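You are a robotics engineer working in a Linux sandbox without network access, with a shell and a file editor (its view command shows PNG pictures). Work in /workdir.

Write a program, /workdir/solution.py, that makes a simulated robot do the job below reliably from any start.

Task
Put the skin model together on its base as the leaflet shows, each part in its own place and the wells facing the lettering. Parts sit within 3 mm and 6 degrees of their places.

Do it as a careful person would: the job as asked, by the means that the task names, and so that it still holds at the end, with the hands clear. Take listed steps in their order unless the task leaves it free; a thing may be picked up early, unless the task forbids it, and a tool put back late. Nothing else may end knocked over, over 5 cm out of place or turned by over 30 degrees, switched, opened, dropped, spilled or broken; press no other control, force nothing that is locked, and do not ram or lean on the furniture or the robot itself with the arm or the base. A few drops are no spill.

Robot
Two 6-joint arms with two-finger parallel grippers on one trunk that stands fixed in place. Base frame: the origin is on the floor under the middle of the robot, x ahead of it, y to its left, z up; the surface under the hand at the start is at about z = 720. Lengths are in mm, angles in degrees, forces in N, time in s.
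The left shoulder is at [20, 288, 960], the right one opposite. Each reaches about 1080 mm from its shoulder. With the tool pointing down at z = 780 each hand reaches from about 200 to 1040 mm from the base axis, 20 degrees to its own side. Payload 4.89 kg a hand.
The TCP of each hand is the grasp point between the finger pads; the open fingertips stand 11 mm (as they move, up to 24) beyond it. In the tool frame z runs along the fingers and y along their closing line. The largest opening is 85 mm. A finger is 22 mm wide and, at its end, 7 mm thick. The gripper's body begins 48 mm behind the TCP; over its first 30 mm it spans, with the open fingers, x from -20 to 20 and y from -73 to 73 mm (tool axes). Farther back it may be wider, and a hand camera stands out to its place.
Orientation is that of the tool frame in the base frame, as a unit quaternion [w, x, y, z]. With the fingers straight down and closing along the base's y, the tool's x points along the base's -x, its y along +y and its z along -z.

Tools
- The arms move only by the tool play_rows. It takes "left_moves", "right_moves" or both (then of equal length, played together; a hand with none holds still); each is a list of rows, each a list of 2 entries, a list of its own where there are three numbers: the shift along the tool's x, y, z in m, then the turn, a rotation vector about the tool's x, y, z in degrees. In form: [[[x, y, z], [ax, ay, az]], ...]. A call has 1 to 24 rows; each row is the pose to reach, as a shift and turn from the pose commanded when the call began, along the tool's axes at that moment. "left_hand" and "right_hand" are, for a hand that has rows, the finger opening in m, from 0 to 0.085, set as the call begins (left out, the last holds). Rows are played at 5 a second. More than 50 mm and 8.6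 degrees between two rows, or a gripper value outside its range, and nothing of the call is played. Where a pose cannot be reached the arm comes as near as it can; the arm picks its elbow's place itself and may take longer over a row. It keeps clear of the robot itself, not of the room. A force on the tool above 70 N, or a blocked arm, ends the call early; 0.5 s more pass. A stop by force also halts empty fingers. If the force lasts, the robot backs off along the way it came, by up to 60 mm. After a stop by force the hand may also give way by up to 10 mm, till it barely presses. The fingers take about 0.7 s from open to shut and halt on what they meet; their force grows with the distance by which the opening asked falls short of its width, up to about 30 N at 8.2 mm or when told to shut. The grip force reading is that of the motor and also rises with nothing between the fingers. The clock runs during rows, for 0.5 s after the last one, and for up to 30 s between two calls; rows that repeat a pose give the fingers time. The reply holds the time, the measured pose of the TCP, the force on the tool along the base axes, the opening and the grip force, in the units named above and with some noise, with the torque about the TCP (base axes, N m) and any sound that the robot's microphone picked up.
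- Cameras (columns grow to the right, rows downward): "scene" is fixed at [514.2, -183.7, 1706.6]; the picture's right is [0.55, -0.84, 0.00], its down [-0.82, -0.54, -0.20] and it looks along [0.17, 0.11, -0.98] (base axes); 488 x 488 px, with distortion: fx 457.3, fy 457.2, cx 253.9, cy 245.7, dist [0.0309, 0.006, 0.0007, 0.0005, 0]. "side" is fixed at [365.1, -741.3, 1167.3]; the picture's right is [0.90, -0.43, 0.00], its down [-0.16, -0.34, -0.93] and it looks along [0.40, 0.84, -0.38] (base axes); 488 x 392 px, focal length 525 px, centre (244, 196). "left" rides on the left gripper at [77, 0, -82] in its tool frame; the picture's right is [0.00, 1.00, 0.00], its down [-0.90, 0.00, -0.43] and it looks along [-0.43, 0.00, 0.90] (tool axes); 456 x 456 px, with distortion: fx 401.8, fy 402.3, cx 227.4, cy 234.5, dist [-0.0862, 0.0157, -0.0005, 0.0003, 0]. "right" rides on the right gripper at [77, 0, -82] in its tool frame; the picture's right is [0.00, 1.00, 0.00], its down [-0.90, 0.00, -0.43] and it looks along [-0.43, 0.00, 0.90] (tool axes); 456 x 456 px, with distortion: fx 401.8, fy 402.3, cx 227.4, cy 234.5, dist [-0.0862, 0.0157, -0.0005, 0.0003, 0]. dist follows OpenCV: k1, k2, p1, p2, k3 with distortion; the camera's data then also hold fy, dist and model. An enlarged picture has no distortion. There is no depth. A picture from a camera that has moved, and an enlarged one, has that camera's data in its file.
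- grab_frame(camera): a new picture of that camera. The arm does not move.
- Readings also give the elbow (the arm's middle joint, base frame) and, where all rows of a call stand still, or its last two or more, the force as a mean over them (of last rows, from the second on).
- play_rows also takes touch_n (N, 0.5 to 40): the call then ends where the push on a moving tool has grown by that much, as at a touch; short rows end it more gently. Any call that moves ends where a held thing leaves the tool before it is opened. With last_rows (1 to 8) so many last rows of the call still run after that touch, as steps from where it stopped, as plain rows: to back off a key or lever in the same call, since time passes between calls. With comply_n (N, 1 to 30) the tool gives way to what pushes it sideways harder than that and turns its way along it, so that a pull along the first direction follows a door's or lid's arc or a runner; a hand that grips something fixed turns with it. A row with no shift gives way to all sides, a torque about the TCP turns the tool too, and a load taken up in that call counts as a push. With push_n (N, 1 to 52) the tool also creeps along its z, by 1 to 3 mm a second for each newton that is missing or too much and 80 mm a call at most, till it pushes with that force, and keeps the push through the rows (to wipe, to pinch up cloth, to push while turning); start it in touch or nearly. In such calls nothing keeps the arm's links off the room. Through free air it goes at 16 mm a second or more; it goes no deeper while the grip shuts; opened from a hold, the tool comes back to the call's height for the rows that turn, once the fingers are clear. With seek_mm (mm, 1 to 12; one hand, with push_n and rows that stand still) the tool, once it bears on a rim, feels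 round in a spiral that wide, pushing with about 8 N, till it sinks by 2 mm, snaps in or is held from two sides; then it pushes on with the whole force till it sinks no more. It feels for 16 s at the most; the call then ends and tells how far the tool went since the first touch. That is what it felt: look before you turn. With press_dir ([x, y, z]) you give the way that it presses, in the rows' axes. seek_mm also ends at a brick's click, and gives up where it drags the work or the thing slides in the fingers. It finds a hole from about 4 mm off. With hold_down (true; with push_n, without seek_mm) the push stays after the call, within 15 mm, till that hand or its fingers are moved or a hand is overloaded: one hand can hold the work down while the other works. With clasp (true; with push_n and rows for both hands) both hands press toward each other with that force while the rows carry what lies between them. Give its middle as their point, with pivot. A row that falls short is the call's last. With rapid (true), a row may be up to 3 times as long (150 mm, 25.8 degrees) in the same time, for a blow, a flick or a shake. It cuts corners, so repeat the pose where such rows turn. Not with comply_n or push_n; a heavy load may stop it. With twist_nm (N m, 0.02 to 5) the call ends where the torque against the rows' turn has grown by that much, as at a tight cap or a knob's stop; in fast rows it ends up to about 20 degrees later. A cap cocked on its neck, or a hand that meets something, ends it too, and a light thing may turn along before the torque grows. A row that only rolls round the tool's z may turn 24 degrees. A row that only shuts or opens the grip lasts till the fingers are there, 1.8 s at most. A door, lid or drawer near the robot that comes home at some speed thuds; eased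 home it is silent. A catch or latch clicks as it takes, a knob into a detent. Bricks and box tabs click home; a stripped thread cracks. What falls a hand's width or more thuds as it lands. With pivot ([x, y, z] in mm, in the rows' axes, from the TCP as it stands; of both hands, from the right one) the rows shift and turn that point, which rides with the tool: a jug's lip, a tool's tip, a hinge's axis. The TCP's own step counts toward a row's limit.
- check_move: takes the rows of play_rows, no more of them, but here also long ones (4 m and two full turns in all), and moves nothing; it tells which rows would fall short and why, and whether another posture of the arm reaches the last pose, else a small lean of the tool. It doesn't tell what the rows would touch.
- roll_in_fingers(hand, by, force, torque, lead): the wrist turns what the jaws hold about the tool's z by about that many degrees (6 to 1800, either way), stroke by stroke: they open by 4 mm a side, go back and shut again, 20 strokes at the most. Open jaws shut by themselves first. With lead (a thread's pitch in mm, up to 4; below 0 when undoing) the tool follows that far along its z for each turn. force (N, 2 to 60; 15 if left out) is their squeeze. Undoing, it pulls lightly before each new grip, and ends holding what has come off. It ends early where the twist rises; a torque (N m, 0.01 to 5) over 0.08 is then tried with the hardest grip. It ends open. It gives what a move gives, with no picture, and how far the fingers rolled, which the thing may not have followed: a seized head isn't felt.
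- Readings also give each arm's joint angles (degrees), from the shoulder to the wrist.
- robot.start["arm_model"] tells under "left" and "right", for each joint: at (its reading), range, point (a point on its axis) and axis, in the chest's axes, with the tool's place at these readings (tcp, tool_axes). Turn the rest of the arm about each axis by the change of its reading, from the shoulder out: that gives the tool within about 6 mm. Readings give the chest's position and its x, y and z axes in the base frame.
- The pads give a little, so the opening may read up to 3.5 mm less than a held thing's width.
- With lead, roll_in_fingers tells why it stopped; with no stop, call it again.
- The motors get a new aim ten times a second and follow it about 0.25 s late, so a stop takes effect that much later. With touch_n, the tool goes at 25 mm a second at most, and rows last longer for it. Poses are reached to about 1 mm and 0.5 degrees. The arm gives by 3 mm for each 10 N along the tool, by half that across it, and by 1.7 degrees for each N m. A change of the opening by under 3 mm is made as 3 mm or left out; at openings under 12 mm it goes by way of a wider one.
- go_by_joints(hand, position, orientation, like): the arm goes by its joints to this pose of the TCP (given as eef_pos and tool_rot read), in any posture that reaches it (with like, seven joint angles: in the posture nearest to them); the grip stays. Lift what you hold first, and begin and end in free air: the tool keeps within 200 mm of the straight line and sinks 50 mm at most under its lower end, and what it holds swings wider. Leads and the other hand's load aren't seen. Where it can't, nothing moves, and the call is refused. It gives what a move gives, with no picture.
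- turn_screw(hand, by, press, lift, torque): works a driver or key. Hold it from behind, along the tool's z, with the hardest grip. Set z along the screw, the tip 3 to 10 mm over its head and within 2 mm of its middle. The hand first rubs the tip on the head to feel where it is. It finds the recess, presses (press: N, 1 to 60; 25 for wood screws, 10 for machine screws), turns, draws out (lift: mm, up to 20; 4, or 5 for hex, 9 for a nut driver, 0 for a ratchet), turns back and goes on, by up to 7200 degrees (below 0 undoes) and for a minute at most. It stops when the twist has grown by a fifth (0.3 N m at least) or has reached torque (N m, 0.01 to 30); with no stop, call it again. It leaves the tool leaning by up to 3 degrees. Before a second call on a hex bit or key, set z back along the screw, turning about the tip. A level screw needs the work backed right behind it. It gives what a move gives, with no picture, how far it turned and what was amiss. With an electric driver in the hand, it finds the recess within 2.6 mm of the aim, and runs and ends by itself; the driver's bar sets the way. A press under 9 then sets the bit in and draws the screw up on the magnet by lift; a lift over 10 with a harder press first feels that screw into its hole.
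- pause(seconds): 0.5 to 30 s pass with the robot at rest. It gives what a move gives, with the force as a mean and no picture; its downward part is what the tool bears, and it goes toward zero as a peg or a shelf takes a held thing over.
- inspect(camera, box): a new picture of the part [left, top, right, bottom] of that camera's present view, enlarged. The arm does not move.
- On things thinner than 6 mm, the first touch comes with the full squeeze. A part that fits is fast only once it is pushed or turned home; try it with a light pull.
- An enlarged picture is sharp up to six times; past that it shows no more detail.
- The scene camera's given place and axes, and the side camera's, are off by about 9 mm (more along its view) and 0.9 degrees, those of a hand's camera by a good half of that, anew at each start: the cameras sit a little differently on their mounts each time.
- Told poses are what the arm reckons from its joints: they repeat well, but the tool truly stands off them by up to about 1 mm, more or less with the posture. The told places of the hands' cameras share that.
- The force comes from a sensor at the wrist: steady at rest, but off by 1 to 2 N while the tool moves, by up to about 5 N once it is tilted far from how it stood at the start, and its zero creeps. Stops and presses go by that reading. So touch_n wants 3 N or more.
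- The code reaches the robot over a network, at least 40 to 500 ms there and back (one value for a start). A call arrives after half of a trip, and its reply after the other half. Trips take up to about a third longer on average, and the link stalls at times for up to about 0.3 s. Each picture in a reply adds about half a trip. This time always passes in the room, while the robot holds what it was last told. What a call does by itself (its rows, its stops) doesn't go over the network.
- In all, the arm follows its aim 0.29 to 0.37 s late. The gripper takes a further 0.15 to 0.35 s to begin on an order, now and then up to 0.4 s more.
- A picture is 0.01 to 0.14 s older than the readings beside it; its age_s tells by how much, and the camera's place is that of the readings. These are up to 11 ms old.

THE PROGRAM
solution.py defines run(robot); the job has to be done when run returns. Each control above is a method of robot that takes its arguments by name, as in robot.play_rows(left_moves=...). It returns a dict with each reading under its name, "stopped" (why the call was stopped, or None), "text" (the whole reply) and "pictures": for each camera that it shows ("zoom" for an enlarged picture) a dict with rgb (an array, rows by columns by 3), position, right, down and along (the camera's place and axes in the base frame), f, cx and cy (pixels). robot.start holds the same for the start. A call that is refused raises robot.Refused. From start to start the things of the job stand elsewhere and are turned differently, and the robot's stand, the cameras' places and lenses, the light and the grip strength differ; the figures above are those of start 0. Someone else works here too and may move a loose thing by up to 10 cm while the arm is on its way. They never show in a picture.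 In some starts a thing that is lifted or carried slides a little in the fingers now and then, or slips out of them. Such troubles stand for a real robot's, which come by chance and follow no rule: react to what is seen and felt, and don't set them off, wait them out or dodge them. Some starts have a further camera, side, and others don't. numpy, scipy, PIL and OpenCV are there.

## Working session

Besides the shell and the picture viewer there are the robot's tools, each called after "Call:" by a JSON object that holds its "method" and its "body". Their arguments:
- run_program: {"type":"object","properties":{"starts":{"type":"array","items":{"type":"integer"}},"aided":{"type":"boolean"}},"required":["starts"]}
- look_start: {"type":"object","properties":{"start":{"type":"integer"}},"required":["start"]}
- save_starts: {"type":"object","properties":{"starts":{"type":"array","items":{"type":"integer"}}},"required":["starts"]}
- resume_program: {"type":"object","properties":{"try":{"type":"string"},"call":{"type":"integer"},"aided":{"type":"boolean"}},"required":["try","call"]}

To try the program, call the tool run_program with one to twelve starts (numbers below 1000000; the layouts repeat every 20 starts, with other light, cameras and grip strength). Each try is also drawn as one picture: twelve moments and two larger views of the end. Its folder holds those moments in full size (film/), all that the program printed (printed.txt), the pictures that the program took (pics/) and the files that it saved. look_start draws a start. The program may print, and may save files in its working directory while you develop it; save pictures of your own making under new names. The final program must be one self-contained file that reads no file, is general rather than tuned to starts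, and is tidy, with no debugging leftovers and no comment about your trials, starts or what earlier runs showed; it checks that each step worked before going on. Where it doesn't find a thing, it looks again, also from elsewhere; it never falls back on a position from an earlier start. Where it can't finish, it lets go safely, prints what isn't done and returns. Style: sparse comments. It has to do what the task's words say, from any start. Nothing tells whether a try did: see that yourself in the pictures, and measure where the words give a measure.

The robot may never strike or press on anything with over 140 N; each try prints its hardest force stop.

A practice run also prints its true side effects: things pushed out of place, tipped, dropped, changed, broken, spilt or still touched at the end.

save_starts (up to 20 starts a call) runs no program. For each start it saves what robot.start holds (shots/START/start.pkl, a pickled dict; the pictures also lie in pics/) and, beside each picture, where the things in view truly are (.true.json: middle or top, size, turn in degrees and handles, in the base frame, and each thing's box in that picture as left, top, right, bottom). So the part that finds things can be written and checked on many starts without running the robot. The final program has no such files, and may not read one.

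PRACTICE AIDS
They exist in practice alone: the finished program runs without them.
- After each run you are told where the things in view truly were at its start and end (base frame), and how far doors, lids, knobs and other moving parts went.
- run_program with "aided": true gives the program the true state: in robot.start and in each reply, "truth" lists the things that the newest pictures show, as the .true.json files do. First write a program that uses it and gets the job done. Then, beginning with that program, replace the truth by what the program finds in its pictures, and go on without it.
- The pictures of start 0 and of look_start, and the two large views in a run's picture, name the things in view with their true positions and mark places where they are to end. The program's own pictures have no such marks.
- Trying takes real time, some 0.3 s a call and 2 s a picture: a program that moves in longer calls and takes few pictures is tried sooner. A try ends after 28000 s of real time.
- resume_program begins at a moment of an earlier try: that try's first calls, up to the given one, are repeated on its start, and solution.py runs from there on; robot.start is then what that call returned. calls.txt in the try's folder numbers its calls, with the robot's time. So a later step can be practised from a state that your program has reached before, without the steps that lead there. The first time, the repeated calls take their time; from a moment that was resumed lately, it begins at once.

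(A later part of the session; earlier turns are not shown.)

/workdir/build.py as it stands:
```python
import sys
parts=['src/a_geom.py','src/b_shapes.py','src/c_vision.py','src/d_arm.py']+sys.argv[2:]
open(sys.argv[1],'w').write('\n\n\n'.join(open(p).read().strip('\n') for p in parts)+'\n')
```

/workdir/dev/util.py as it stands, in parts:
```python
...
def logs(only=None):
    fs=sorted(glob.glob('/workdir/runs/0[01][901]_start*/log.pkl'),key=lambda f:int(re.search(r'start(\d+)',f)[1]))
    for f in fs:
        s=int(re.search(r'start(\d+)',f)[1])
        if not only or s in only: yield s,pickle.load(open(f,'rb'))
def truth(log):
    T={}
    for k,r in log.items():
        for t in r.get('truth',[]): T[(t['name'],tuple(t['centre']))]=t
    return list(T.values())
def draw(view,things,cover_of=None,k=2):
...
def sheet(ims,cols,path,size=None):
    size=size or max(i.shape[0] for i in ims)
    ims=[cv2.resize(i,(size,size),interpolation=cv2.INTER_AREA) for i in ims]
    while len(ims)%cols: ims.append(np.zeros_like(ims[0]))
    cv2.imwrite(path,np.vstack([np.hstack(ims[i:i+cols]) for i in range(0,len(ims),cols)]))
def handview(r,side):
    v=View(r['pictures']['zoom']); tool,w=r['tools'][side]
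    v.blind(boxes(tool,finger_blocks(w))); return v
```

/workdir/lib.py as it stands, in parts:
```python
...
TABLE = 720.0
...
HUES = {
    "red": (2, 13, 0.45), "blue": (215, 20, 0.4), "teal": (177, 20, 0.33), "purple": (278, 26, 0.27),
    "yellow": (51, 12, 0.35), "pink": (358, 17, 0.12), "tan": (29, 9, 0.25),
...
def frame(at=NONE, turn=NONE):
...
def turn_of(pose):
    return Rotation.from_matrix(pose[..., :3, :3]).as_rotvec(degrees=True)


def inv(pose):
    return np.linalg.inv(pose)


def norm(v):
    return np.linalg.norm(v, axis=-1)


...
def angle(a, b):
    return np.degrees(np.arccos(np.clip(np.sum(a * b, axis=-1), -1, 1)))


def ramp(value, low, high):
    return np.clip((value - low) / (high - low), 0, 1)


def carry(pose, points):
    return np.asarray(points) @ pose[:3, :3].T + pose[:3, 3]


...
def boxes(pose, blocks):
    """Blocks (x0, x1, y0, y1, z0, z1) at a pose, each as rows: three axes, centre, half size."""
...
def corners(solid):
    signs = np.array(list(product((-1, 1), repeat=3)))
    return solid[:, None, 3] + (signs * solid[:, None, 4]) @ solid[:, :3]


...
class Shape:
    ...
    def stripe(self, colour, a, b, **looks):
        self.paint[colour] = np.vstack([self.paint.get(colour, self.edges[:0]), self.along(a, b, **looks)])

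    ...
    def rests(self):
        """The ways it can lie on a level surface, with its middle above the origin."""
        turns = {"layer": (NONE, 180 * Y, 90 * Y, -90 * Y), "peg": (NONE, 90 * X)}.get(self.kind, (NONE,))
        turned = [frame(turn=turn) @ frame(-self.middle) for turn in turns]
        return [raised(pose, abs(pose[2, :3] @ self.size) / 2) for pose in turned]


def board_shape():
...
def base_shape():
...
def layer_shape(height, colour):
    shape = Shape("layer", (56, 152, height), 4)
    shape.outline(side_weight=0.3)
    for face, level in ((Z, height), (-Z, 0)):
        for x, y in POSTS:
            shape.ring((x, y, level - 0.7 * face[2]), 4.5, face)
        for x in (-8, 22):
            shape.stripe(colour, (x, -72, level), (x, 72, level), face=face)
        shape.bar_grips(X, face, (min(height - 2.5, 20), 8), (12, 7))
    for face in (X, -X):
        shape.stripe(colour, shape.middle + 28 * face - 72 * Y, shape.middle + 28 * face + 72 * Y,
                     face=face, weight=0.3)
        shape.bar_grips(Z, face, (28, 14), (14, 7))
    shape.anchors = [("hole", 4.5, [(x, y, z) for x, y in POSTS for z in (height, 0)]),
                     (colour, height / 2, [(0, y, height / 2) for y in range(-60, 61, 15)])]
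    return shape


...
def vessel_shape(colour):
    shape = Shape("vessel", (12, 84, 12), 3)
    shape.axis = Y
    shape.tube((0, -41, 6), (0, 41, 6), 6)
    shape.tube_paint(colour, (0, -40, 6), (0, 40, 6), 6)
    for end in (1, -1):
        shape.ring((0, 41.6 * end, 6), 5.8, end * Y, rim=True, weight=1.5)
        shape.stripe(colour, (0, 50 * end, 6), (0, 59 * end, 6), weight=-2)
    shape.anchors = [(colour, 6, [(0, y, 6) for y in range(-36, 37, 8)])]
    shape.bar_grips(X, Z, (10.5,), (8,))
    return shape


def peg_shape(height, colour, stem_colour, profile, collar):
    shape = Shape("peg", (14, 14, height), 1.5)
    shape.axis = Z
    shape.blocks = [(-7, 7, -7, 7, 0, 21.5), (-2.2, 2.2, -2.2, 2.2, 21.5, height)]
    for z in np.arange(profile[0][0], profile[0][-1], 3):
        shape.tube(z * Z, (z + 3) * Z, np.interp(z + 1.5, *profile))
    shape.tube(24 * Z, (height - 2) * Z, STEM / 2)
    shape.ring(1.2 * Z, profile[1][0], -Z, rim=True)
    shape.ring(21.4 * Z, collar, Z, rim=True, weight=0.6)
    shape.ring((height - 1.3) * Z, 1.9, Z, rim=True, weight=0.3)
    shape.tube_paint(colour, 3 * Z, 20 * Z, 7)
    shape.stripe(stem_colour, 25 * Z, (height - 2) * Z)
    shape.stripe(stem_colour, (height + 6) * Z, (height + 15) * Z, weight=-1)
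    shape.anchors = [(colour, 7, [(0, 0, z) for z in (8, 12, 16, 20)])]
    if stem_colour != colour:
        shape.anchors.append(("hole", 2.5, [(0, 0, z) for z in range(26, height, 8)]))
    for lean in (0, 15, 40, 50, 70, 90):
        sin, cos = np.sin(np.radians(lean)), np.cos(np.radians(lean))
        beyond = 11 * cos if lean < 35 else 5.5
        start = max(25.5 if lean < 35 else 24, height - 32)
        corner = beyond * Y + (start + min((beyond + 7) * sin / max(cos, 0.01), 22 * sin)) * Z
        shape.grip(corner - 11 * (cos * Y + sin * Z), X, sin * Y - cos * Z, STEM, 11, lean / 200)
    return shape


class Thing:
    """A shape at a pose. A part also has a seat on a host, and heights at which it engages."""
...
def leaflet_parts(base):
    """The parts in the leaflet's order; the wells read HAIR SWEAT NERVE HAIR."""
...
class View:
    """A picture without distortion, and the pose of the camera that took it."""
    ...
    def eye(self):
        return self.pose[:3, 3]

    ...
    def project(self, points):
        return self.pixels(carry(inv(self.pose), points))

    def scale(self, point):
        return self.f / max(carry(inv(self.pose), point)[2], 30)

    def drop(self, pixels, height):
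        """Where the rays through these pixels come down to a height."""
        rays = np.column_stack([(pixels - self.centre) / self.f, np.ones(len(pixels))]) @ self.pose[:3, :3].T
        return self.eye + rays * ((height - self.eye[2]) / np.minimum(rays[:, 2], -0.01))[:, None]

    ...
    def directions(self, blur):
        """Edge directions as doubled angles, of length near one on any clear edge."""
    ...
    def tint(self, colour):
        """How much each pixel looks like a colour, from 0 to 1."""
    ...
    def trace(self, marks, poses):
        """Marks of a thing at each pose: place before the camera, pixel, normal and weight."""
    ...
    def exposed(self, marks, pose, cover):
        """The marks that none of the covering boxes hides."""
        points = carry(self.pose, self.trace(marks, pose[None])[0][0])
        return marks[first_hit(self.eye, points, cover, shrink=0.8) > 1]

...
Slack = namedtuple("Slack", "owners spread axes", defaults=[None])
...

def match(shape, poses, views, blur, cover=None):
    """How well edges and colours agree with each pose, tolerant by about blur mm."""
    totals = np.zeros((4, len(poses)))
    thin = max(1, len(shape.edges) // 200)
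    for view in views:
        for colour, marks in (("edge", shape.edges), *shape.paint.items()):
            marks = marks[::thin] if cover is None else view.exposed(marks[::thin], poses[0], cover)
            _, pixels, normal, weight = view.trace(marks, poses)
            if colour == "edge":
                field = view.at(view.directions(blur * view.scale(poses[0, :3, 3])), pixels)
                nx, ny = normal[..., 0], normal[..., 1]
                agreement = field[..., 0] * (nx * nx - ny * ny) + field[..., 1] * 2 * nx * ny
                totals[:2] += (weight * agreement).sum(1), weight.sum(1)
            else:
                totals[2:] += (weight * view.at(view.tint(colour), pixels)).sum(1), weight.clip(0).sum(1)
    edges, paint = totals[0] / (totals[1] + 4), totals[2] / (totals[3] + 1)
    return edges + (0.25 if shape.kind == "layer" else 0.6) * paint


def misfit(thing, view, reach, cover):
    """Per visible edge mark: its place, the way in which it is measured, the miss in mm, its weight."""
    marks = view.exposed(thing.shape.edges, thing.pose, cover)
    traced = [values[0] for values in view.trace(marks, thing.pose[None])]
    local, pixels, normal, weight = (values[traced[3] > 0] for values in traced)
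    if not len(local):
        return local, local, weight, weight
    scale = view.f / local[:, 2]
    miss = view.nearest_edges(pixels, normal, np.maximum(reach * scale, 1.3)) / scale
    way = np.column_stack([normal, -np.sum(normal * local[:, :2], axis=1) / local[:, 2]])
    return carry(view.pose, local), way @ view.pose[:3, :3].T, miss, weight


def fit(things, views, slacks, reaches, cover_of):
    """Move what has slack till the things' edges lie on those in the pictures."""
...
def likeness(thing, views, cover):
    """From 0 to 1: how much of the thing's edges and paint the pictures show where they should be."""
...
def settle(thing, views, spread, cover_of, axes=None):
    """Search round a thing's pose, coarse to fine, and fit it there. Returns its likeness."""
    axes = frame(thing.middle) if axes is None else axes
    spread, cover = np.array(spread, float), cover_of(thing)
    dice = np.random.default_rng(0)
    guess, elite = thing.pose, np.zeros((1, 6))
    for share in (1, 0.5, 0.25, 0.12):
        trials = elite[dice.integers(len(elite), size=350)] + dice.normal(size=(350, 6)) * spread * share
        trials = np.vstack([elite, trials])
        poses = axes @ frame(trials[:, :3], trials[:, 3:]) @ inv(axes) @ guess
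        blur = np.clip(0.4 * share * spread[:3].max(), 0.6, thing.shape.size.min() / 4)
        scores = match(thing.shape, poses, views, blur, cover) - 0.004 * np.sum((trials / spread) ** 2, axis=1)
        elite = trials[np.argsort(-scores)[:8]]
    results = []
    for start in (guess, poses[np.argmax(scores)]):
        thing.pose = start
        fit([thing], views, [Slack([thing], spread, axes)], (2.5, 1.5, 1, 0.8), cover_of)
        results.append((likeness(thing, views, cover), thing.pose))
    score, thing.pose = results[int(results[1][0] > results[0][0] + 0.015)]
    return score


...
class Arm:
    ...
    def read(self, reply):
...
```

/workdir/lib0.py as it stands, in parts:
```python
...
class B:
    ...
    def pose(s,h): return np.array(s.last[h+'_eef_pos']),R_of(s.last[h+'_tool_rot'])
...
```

```bash
cd /workdir && cat > dev/t_cal.py <<'E'
from util import *
only=[int(a) for a in sys.argv[2:]]
infl=float(sys.argv[1])
rng=np.random.default_rng(1); R=[]
for s,log in logs(only):
    by=np.mean([t['centre'][1] for t in truth(log) if t['name'].startswith('model')])
    for side in('left','right'):
        t0=time.time()
        base=Thing('base',base_shape()); board=Thing('board',board_shape())
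        cover=lambda t: np.concatenate([base.solid]) if t is board else np.empty((0,5,3))
        base.pose=frame((705+rng.normal()*12,by+rng.normal()*12,728),(0,0,rng.normal()))
        views=[handview(log[f'cal_{side}{i}'],side) for i in range(5)]
        err=frame(rng.normal(size=3)*4*infl,rng.normal(size=3)*0.4*infl)
        for v in views: v.pose=v.told@err
        l0=settle(base,views[:1],(15,15,10,1,1,3),cover)
        for n in range(2,6):
            fit([base],views[:n],[Slack(views,(8,8,8,1,1,1)),Slack([base],(20,20,20,1,1,3),frame(base.middle))],(14,10,7,4,2.5,1.5,1,.8),cover)
        z=base.pose[2,3]-728; tilt=turn_of(base.pose)
        base.pose=frame((*base.pose[:2,3],728),turn_of(base.pose)*Z)
        fit([base],views,[Slack(views,(8,8,8,1,1,1)),Slack([base],(20,20,.01,.1,.1,3),frame(base.middle))],(4,2.5,1.5,1,.8),cover)
        fix=inv(views[0].told)@views[0].pose
        L=np.array([likeness(base,[v],cover(base)) for v in views])
        R.append([*(base.pose[:3,3]-(705,by,728)),z,*turn_of(base.pose),*tilt[:2]])
        if L.min()<0.75 or s==13:print(s,side[0],'%.2f'%l0,base.pose[:3,3]-(705,by,728),turn_of(base.pose),fix[:3,3],turn_of(fix),L,'%.1f'%(time.time()-t0))
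        if only: sheet([draw(v,[base]) for v in views],3,f'/workdir/v/{side}.png',640)
print(np.mean(R,0),np.std(R,0),np.abs(R).max(0),sep='\n')
E
cd dev && python3 t_cal.py 0; python3 t_cal.py 1.5; python3 t_cal.py 0 13 >/dev/null
```

```text
13 l 0.94 [-0.71 -0.91  0.  ] [-0.01  0.04 -0.21] [ 5.29 10.6  -7.37] [-0.54  0.17  0.36] [0.94 0.85 0.9  0.86 0.9 ] 0.4
13 r 0.95 [-0.31 -0.23  0.  ] [-0.04 -0.   -0.05] [ 0.34 -3.21 -1.48] [-0.03 -0.12  0.  ] [0.94 0.85 0.9  0.87 0.91] 0.4
[ 0.12  0.    0.    0.33 -0.01  0.    0.   -0.02  0.01]
[0.44 0.38 0.   0.66 0.06 0.05 0.15 0.11 0.08]
[1.05 0.91 0.   1.91 0.14 0.1  0.38 0.29 0.21]
13 l 0.94 [-0.71 -0.91  0.  ] [-0.01  0.04 -0.21] [ 5.29 10.6  -7.37] [-0.54  0.17  0.36] [0.94 0.85 0.9  0.86 0.9 ] 0.5
13 r 0.95 [-0.31 -0.23  0.  ] [-0.04 -0.   -0.05] [ 0.34 -3.2  -1.48] [-0.03 -0.12 -0.  ] [0.94 0.85 0.9  0.87 0.91] 0.4
[ 0.12  0.    0.    0.33 -0.01  0.    0.   -0.02  0.01]
[0.44 0.38 0.   0.66 0.06 0.05 0.15 0.11 0.08]
[1.05 0.91 0.   1.91 0.14 0.1  0.38 0.29 0.21]
```

View /workdir/v/left.png

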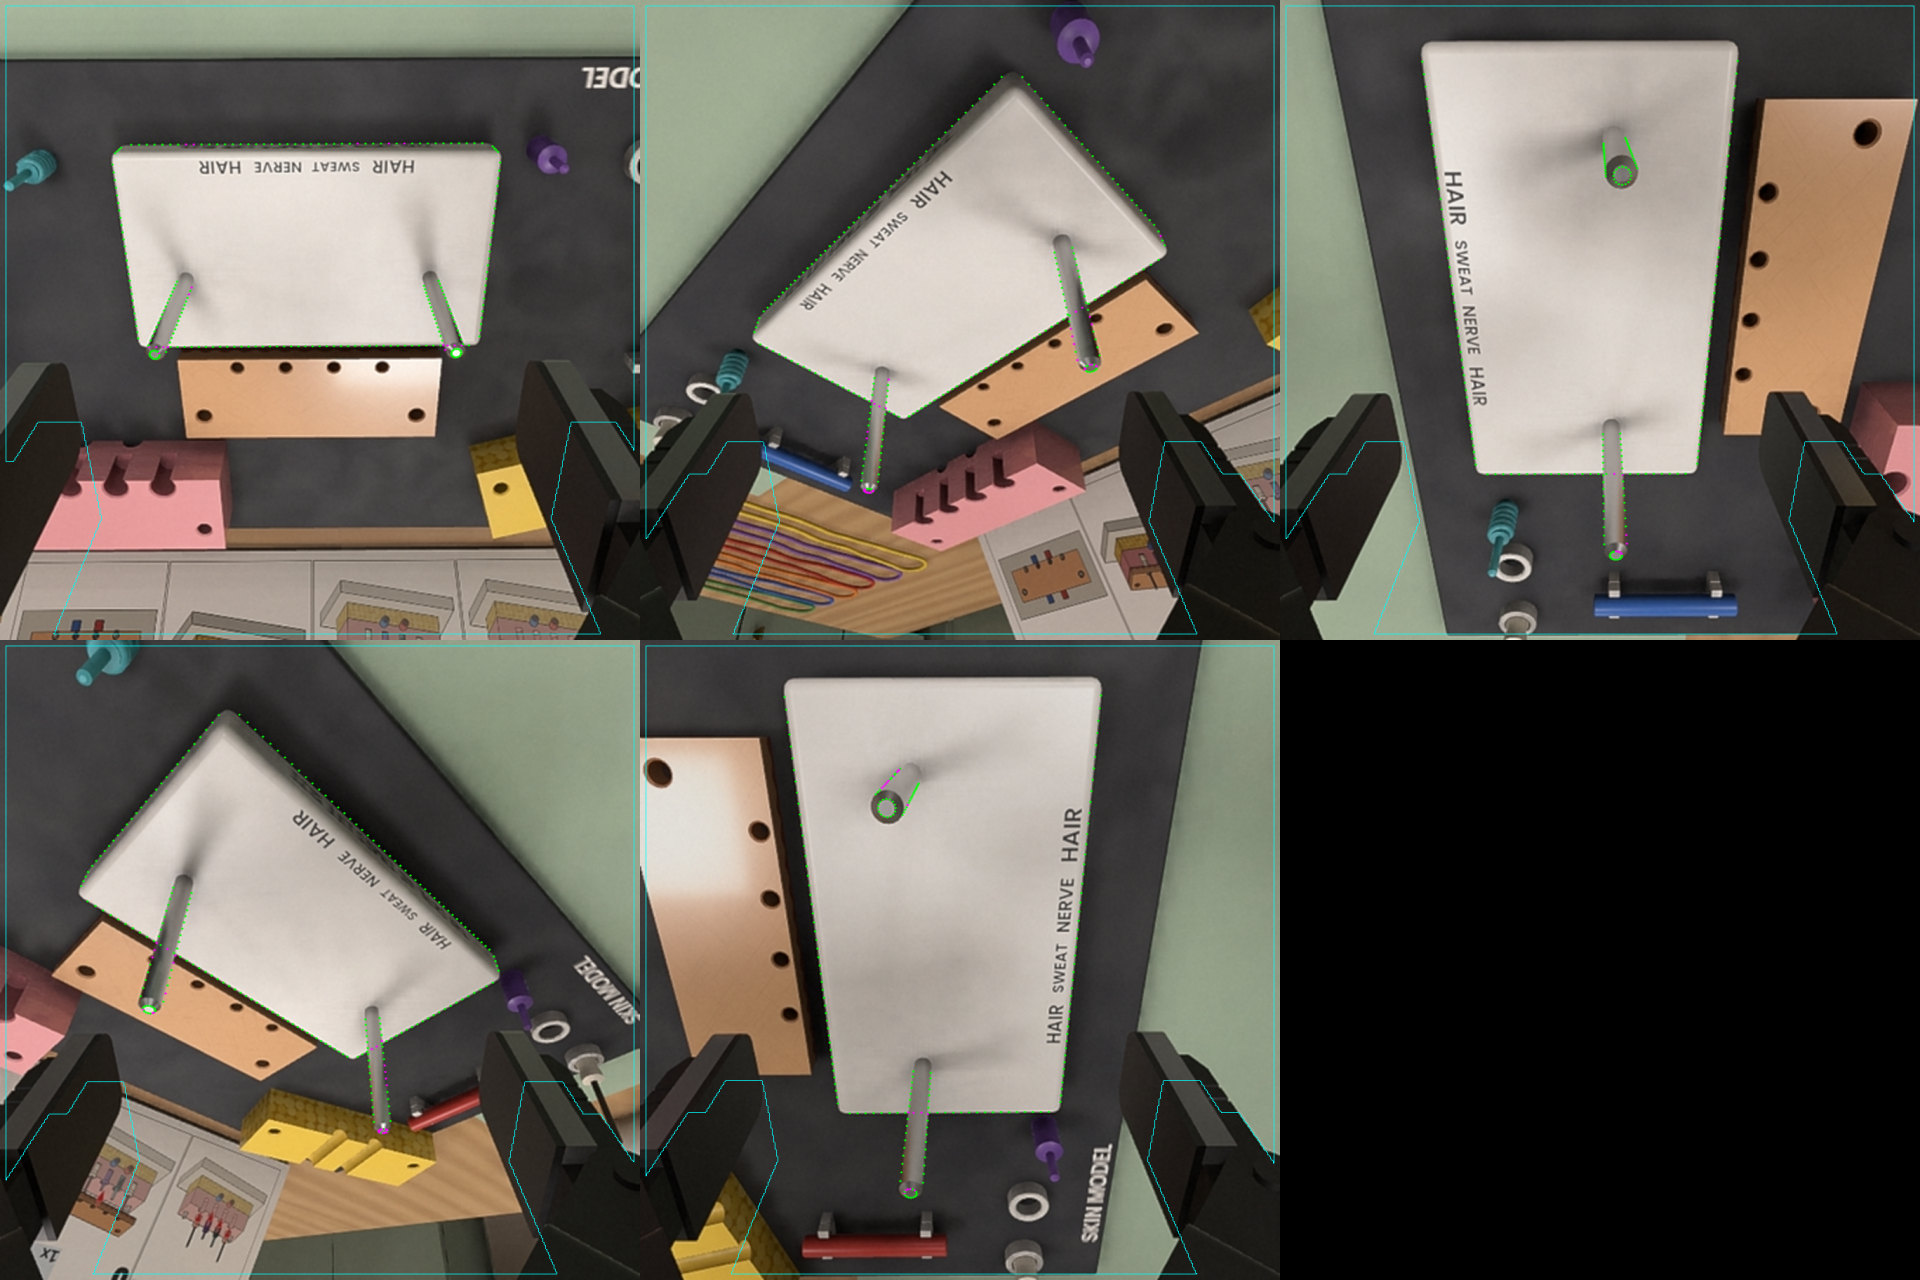

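```bash
cd /workdir && python3 - <<'E'
import re
p='src/c_vision.py'; s=open(p).read()
old=s[s.index('def match('):s.index('def misfit(')]
new='''def match(shape, poses, views, blur, cover=None, count=200):
    """How well edges and colours agree with each pose, tolerant by about blur mm."""
    totals = np.zeros((4, len(poses)))
    middles = poses[:, :3, :3] @ shape.middle + poses[:, :3, 3]
    for view, (colour, marks) in product(views, (("edge", shape.edges), *shape.paint.items())):
        shown = view.shows(middles, shape.radius / 2)
        if not shown.any():
            continue
        marks = marks[::1 + len(marks) // (count if colour == "edge" else count // 3)]
        marks = marks if cover is None else view.exposed(marks, poses[0], cover)
        _, pixels, normal, weight = view.trace(marks, poses[shown])
        if colour == "edge":
            field = view.at(view.directions(blur * view.scale(middles[shown][0])), pixels)
            nx, ny = normal[..., 0], normal[..., 1]
            agreement = field[..., 0] * (nx * nx - ny * ny) + field[..., 1] * 2 * nx * ny
            totals[:2, shown] += (weight * agreement).sum(1), weight.sum(1)
        else:
            totals[2:, shown] += (weight * view.at(view.tint(colour), pixels)).sum(1), weight.clip(0).sum(1)
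    edges, paint = totals[0] / (totals[1] + 4), totals[2] / (totals[3] + 1)
    return edges + (0.25 if shape.kind == "layer" else 0.6) * paint


'''
s=s.replace(old,new)
s=s.replace('''    def scale(self, point):
        return self.f / max(carry(inv(self.pose), point)[2], 30)
''','''    def scale(self, points):
        return self.f / np.maximum(carry(inv(self.pose), points)[..., 2], 30)

    def shows(self, points, margin=0.0):
        beyond = np.abs(self.project(points) - self.size / 2) - self.size / 2
        return beyond.max(axis=-1) < margin * self.scale(points)
''')
s=s.replace('''    axes = frame(thing.middle) if axes is None else axes
''','''    axes = frame(thing.middle) if axes is None else axes
    views = [view for view in views if view.shows(thing.middle, thing.shape.radius)]
    if not views:
        return 0.0
''')
s+='''

def guesses(shape, view, floor):
    """Resting poses that put one of the shape's anchors on a spot of that colour."""
    scale = view.scale(view.drop(view.size[None] / 2, TABLE)[0])
    for colour, radius, points in shape.anchors:
        spots = view.spots(colour, radius * scale)[:14 if colour in ("hole", "pale") else 8]
        for rest, point in product(shape.rests(), points):
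            standing = shape.kind == "peg" and rest[2, 2] > 0.9
            turned = frame(turn=np.outer([0] if standing else range(0, 360, 12), Z)) @ rest @ frame(point)
            height = turned[0, 2, 3]
            turned[:, :3, 3] = 0
            for at in view.drop(spots, floor(view.drop(spots, TABLE + height)) + height):
                yield frame(at) @ turned @ frame(-np.array(point))


def candidates(shape, views, floor, count):
    """The most promising poses of a shape anywhere in the pictures, no two alike."""
    poses = np.concatenate([np.empty((0, 4, 4))] + [g for view in views for g in guesses(shape, view, floor)])
    dice = np.random.default_rng(0)
    for keep, blur, marks in ((120, 0.3, 45), (40, 0.15, 120), (count, 0.08, 200)):
        blur *= np.clip(shape.size.min(), 12, 16) / (2 if shape.kind == "peg" else 1)
        if 0 < len(poses) <= 120:
            jolts = dice.normal(size=(16, len(poses), 3)) * np.linspace(0, 2 * blur, 16)[:, None, None]
            jolts, poses = jolts.reshape(-1, 3), np.tile(poses, (16, 1, 1))
            middles = poses[:, :3, :3] @ shape.middle + poses[:, :3, 3]
            poses = frame(middles + jolts * (1, 1, 0), jolts * Z * 50 / shape.radius) @ frame(-middles) @ poses
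        poses = poses[np.argsort(-match(shape, poses, views, blur, count=marks))]
        cells = np.rint(np.column_stack([poses[:, :2, 3] / max(15, shape.radius / 2), poses[:, :3, 1], poses[:, 2, :3]]))
        poses = poses[np.sort(np.unique(cells + 0, axis=0, return_index=True)[1])[:keep]]
    return poses
'''
open(p,'w').write(s)
p='src/b_shapes.py'; s=open(p).read()
s=s.replace("for y in range(-60, 61, 15)])]","for y in range(-56, 57, 28)])]")
s=s.replace("for y in range(-36, 37, 8)])]","for y in range(-32, 33, 16)])]")
open(p,'w').write(s)
E
cat > dev/t_find.py <<'E'
from util import *
only=[int(a) for a in sys.argv[1:]]
N={'fat layer':'fat layer','dermis':'dermis layer','epidermis':'epidermis layer','artery':'model artery','vein':'model vein','sweat gland':'sweat gland','nerve ending':'nerve ending','left hair':'hair follicle'}
for s,log in logs(only):
    T=truth(log); by=np.mean([t['centre'][1] for t in T if t['name'].startswith('model')])
    base=Thing('base',base_shape()); board=Thing('board',board_shape())
    cover=lambda t: np.concatenate([np.empty((0,5,3))]+[o.solid for o in (base,board) if o is not t and o.pose is not None])
    t0=time.time()
    v=View(log['full']['pictures']['zoom'])
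    grid=np.array(list(product(range(450,1000,16),range(-400,401,16),(0,30,-30,60,-60,90))))
    poses=frame(grid*(1,1,0)+728*Z,grid*Z)
    sc=match(base.shape,poses,[v],8,count=60)
    base.pose=poses[np.argmax(sc)]
    far=norm(poses[:,:2,3]-base.pose[:2,3])>100
    l=settle(base,[v],(12,12,8,.5,.5,12),cover)
    out=f'{s} base {sc.max():.2f}/{sc[far].max():.2f} {l:.2f} {base.pose[:3,3]-(705,by,728)} {time.time()-t0:.1f}s'
    true=frame((705,by,728)); views=[View(log[f'tile{i}']['pictures']['zoom']) for i in range(6)]
    for w in views: w.pose=true@inv(base.pose)@w.pose
    base.pose=true; board.pose=true@frame((60,0,-8))
    fit([base,board],views,[Slack(views,(10,10,10,1,1,1))],(8,5,3,2,1.2),cover)
    print(out,'%.2f %.2f'%(likeness(base,views,cover(base)),likeness(board,views,cover(board))))
    floor=lambda p: 720+8*np.all(np.abs(p[:,:2]-board.pose[:2,3])<(155,250),axis=1)
    parts=leaflet_parts(base); out='  '
    for p in parts:
        if p.name not in N: continue
        res=[]
        for c in candidates(p.shape,views,floor,6):
            p.pose=c
            l=settle(p,views,(3,3,2,1,1,4),cover)
            t=min((t for t in T if t['name']==N[p.name]),key=lambda t:norm(p.middle-t['centre']))
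            e=norm((p.middle-t['centre'])[:2])
            ok=e<6 and (p.shape.kind!='layer' or norm(turn_of(p.pose@inv(frame(turn=(t['yaw']+90)*Z))))<5) and (p.shape.kind!='peg' or abs(angle(p.pose[:3,2],Z)-t['tilt'])<20)
            res.append((l,ok,e,p.pose))
        good=max([r[0] for r in res if r[1]],default=0); bad=max([r for r in res if not r[1]],key=lambda r:r[0],default=(0,0,0))
        out+=f" {p.name[:4]} {good:.2f}/{bad[0]:.2f}{'~' if bad[2]<30 else ''}{'!!' if bad[0]>good-0.02 else ''}"
        p.pose=max(res,key=lambda r:r[0])[3]
    print(out,'%.0fs'%(time.time()-t0))
    if only: sheet([draw(w,parts+[base,board],cover) for w in views],3,'/workdir/v/a.png',660)
E
python3 build.py lib.py && cd dev && python3 t_find.py 0 17
```

```text
0 base 1.07/0.63 0.95 [ 5.93 -4.18 -9.23] 0.4s 0.95 0.93
   fat  0.97/0.88~ arte 0.86/0.79 vein 0.94/0.70~ derm 0.98/0.74~ swea 0.67/0.43~ nerv 0.82/0.79 left 0.90/0.77 epid 0.93/0.93~!! 16s
17 base 0.86/0.66 0.88 [  5.09 -10.62   3.24] 0.4s 0.86 0.79
   fat  0.92/0.86 arte 0.90/0.76 vein 0.94/0.78~ derm 0.88/0.67 swea 0.59/0.37~ nerv 0.82/0.69 left 0.88/0.72 epid 0.84/0.85!! 17s
```

View /workdir/v/a.png

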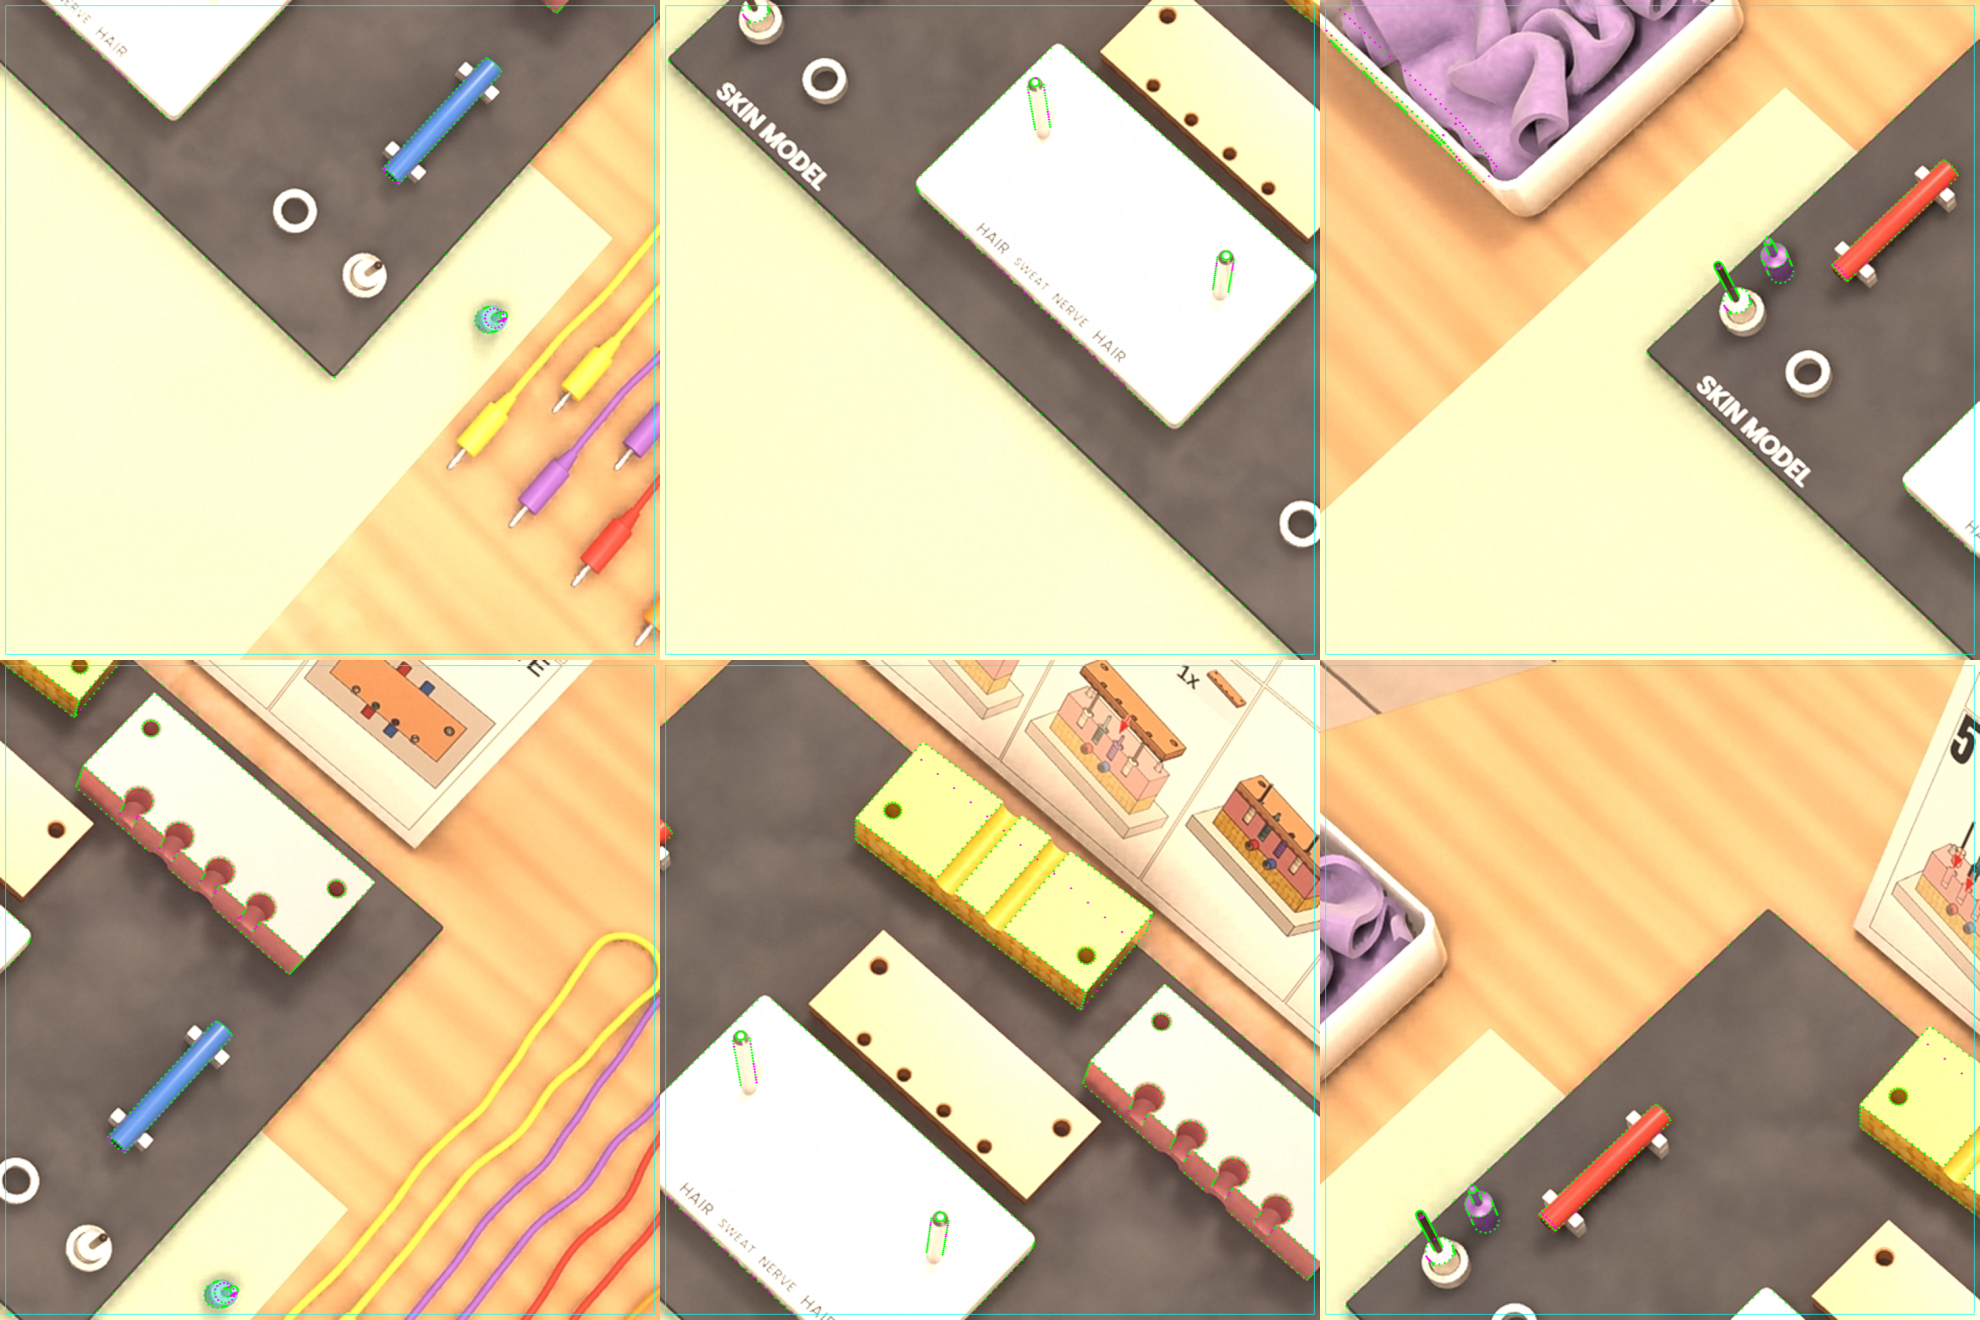

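```bash
cd /workdir && python3 - <<'E'
p='src/c_vision.py'; s=open(p).read()
old=s[s.index('def candidates('):]
new='''def candidates(shape, views, floor, doubt, count):
    """The most promising poses of a shape that the pictures show whole, no two alike."""
    poses = np.concatenate([np.empty((0, 4, 4))] + [g for view in views for g in guesses(shape, view, floor)])
    tips = corners(boxes(np.eye(4), shape.blocks)).reshape(-1, 3) @ poses[:, :3, :3].swapaxes(1, 2)
    poses = poses[np.any([view.shows(tips + poses[:, None, :3, 3]) for view in views], axis=0).all(axis=1)]
    dice = np.random.default_rng(0)
    for copies, blur, marks, keep in ((1, 0.3, 45, 120), (16, 0.15, 120, 40), (16, 0.08, 200, count)):
        if not len(poses):
            break
        blur *= 7 if shape.kind == "peg" else 14
        jolts = dice.normal(size=(copies, len(poses), 3)) * np.linspace(0, 2 * blur, copies)[:, None, None]
        jolts, poses = jolts.reshape(-1, 3), np.tile(poses, (copies, 1, 1))
        middles = carry(poses, shape.middle)
        poses = frame(middles + jolts * (X + Y), jolts * Z * 50 / shape.radius) @ frame(-middles) @ poses
        poses = poses[np.argsort(doubt(poses) - match(shape, poses, views, blur, count=marks))]
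        cells = np.column_stack([poses[:, :2, 3] / max(15, shape.radius / 2), poses[:, :3, 1], poses[:, 2, :3]])
        poses = poses[np.sort(np.unique(np.rint(cells).astype(int), axis=0, return_index=True)[1])[:keep]]
    return poses
'''
s=s.replace(old,new)
s=s.replace("middles = poses[:, :3, :3] @ shape.middle + poses[:, :3, 3]\n    for view,","middles = carry(poses, shape.middle)\n    for view,")
open(p,'w').write(s)
p='src/a_geom.py'; s=open(p).read()
s=s.replace("return np.asarray(points) @ pose[:3, :3].T + pose[:3, 3]","return np.asarray(points) @ pose[..., :3, :3].swapaxes(-1, -2) + pose[..., :3, 3]")
s=s.replace('"teal": (177, 20, 0.33)','"teal": (175, 22, 0.25)')
open(p,'w').write(s)
p='src/b_shapes.py'; s=open(p).read()
s=s.replace("    shape.stripe(stem_colour, (height + 6) * Z, (height + 15) * Z, weight=-1)\n","")
s=s.replace('''    if stem_colour != colour:
''','''    if stem_colour == colour:
        shape.stripe(colour, (height + 4) * Z, (height + 13) * Z, weight=-3)
        shape.stripe(colour, -7 * Z, -10 * Z, weight=-3)
    else:
''')
open(p,'w').write(s)
p='dev/t_find.py'; s=open(p).read()
s=s.replace("        res=[]\n","""        res=[]
        doubt=lambda P: 0.1*(P[...,2,2]<0.7)+0.2*ramp(norm(np.maximum(np.abs(P[...,:2,3]-board.pose[:2,3])-(155,250),0)),60,200)
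""").replace("floor,6)","floor,doubt,6)").replace("(3,3,2,1,1,4),cover)","(3,3,2,1,1,4),cover)-doubt(p.pose)")
s=s.replace("        p.pose=max(res","        if 'hair' in p.name: out+='[%.2f]'%min(max([r[0] for r in res if r[1] and (r[3][1,3]-by)*sg>0],default=0) for sg in(1,-1))\n        p.pose=max(res")
s=s.replace("print(out,'%.2f %.2f'%(likeness(base,views,cover(base)),likeness(board,views,cover(board))))","print(out,'%.2f %.2f'%(likeness(base,views,cover(base)),likeness(board,views,cover(board))),end='')").replace("{base.pose[:3,3]-(705,by,728)} {time.time()-t0:.1f}s","{norm(base.pose[:3,3]-(705,by,728)):.0f}")
open(p,'w').write(s)
E
python3 build.py lib.py && cd dev && (OMP_NUM_THREADS=1 python3 t_find.py 0 1 2 3 5 6 8 9 10 11 12 > /tmp/a.txt & OMP_NUM_THREADS=1 python3 t_find.py 13 14 15 16 17 18 19 24 29 34 47 59 > /tmp/b.txt; wait; cat /tmp/a.txt /tmp/b.txt)
```

```text
0 base 1.07/0.63 0.95 12 0.95 0.93   fat  0.97/0.78~ arte 0.88/0.72~ vein 0.93/0.70~ derm 0.98/0.73 swea 0.69/0.30~ nerv 0.82/0.40 left 0.91/0.61[0.81] epid 0.93/0.83~ 17s
1 base 1.00/0.67 0.88 17 0.99 0.96   fat  0.98/0.79~ arte 0.93/0.68~ vein 0.95/0.73~ derm 0.99/0.60 swea 0.87/0.43~ nerv 0.91/0.54 left 0.87/0.71[0.84] epid 0.88/0.78~ 18s
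2 base 1.10/0.75 0.94 13 0.96 0.93   fat  0.98/0.87~ arte 0.90/0.80~ vein 0.95/0.81~ derm 0.98/0.59~ swea 0.78/0.36~ nerv 0.90/0.38 left 0.83/0.69[0.81] epid 0.00/0.54!! 13s
3 base 1.14/0.66 0.94 21 0.96 0.96   fat  0.98/0.83~ arte 0.94/0.72~ vein 0.95/0.71~ derm 0.98/0.75 swea 0.85/0.58~ nerv 0.83/0.35 left 0.89/0.72[0.85] epid 0.95/0.85~ 18s
5 base 1.07/0.66 0.90 21 0.99 0.91   fat  0.98/0.86~ arte 0.93/0.00~ vein 0.94/0.88~ derm 0.97/0.72 swea 0.86/0.32~ nerv 0.85/0.53 left 0.86/0.56[0.80] epid 0.87/0.77~ 17s
6 base 0.96/0.63 0.89 17 0.99 0.85   fat  0.99/0.78~ arte 0.93/0.65~ vein 0.94/0.00~ derm 0.97/0.76 swea 0.74/0.20~ nerv 0.82/0.57 left 0.83/0.66[0.00] epid 0.86/0.76~ 16s
8 base 1.02/0.61 0.90 18 0.99 0.91   fat  0.98/0.77~ arte 0.94/0.00~ vein 0.94/0.66~ derm 0.99/0.69~ swea 0.83/0.38~ nerv 0.89/0.55~ left 0.86/0.68[0.00] epid 0.87/0.77~ 15s
9 base 1.00/0.64 0.93 17 0.93 0.92   fat  0.98/0.84~ arte 0.94/0.66~ vein 0.93/0.76~ derm 0.93/0.73 swea 0.72/0.70~!! nerv 0.87/0.66 left 0.90/0.62[0.82] epid 0.94/0.84~ 17s
10 base 1.15/0.70 0.97 29 0.97 0.99   fat  0.98/0.77~ arte 0.94/0.76~ vein 0.96/0.73~ derm 0.99/0.73 swea 0.73/0.35~ nerv 0.79/0.61 left 0.82/0.66[0.81] epid 0.96/0.86~ 15s
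11 base 1.09/0.71 0.95 12 0.96 0.95   fat  0.97/0.79~ arte 0.94/0.79~ vein 0.95/0.83~ derm 0.98/0.74 swea 0.81/0.31~ nerv 0.86/0.40~ left 0.85/0.72[0.80] epid 0.98/0.88~ 13s
12 base 1.03/0.66 0.95 13 0.98 0.98   fat  0.96/0.82~ arte 0.97/0.72~ vein 0.94/0.74~ derm 0.97/0.75 swea 0.83/0.17~ nerv 0.75/0.38 left 0.89/0.80[0.86] epid 0.95/0.85~ 17s
13 base 1.10/0.81 0.96 17 0.95 0.96   fat  0.99/0.85~ arte 0.92/0.72~ vein 0.92/0.71~ derm 0.98/0.61~ swea 0.81/0.38~ nerv 0.77/0.42 left 0.87/0.73[0.77] epid 0.95/0.85~ 18s
14 base 1.04/0.73 0.93 14 0.96 0.97   fat  0.98/0.76 arte 0.90/0.00~ vein 0.93/0.78~ derm 0.95/0.73 swea 0.84/0.37~ nerv 0.83/0.47~ left 0.85/0.64[0.82] epid 0.90/0.74 18s
15 base 1.10/0.63 0.88 15 0.98 0.88   fat  0.98/0.81~ arte 0.92/0.91~!! vein 0.92/0.70~ derm 0.98/0.74 swea 0.88/0.32~ nerv 0.89/0.46 left 0.86/0.73[0.84] epid 0.94/0.84~ 18s
16 base 1.14/0.69 0.91 8 0.98 0.90   fat  0.96/0.81~ arte 0.95/0.00~ vein 0.94/0.84~ derm 0.98/0.73 swea 0.85/0.40~ nerv 0.86/0.41 left 0.87/0.69[0.86] epid 0.95/0.85~ 13s
17 base 0.86/0.66 0.88 12 0.86 0.79   fat  0.00/0.79~!! arte 0.92/0.70 vein 0.93/0.77~ derm 0.88/0.61 swea 0.72/0.35~ nerv 0.83/0.34 left 0.89/0.38[0.68] epid 0.83/0.74~ 18s
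18 base 1.12/0.77 0.94 11 0.94 0.93   fat  0.99/0.86~ arte 0.94/0.72~ vein 0.93/0.00~ derm 0.98/0.74 swea 0.85/0.40~ nerv 0.92/0.45 left 0.89/0.53[0.83] epid 0.95/0.85~ 16s
19 base 1.04/0.67 0.92 29 0.98 0.90   fat  0.96/0.82~ arte 0.90/0.70 vein 0.93/0.79~ derm 0.99/0.75 swea 0.80/0.34~ nerv 0.88/0.50 left 0.85/0.71[0.85] epid 0.98/0.88~ 12s
24 base 0.98/0.74 0.89 14 0.93 0.92   fat  0.94/0.80~ arte 0.95/0.75~ vein 0.94/0.74~ derm 0.93/0.75 swea 0.87/0.46~ nerv 0.81/0.40 left 0.89/0.63[0.00] epid 0.93/0.83~ 16s
29 base 1.15/0.66 0.95 9 0.94 0.94   fat  0.99/0.80~ arte 0.92/0.00~ vein 0.90/0.80~ derm 0.97/0.75 swea 0.78/0.72~ nerv 0.81/0.38 left 0.88/0.57[0.81] epid 0.95/0.85~ 16s
34 base 1.03/0.71 0.95 21 0.93 0.96   fat  0.99/0.89~ arte 0.94/0.76~ vein 0.95/0.77~ derm 0.98/0.61 swea 0.86/0.31~ nerv 0.91/0.46 left 0.92/0.82[0.90] epid 0.93/0.53 16s
47 base 1.00/0.64 0.92 10 0.93 0.88   fat  0.97/0.80~ arte 0.95/0.67 vein 0.97/0.00~ derm 0.90/0.73 swea 0.72/0.38~ nerv 0.78/0.57 left 0.88/0.62[0.75] epid 0.84/0.74~ 17s
59 base 1.03/0.69 0.90 26 0.98 0.90   fat  0.98/0.82~ arte 0.96/0.50 vein 0.96/0.00~ derm 0.99/0.75 swea 0.84/0.37~ nerv 0.89/0.45~ left 0.89/0.75[0.88] epid 0.96/0.86~ 13s
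```

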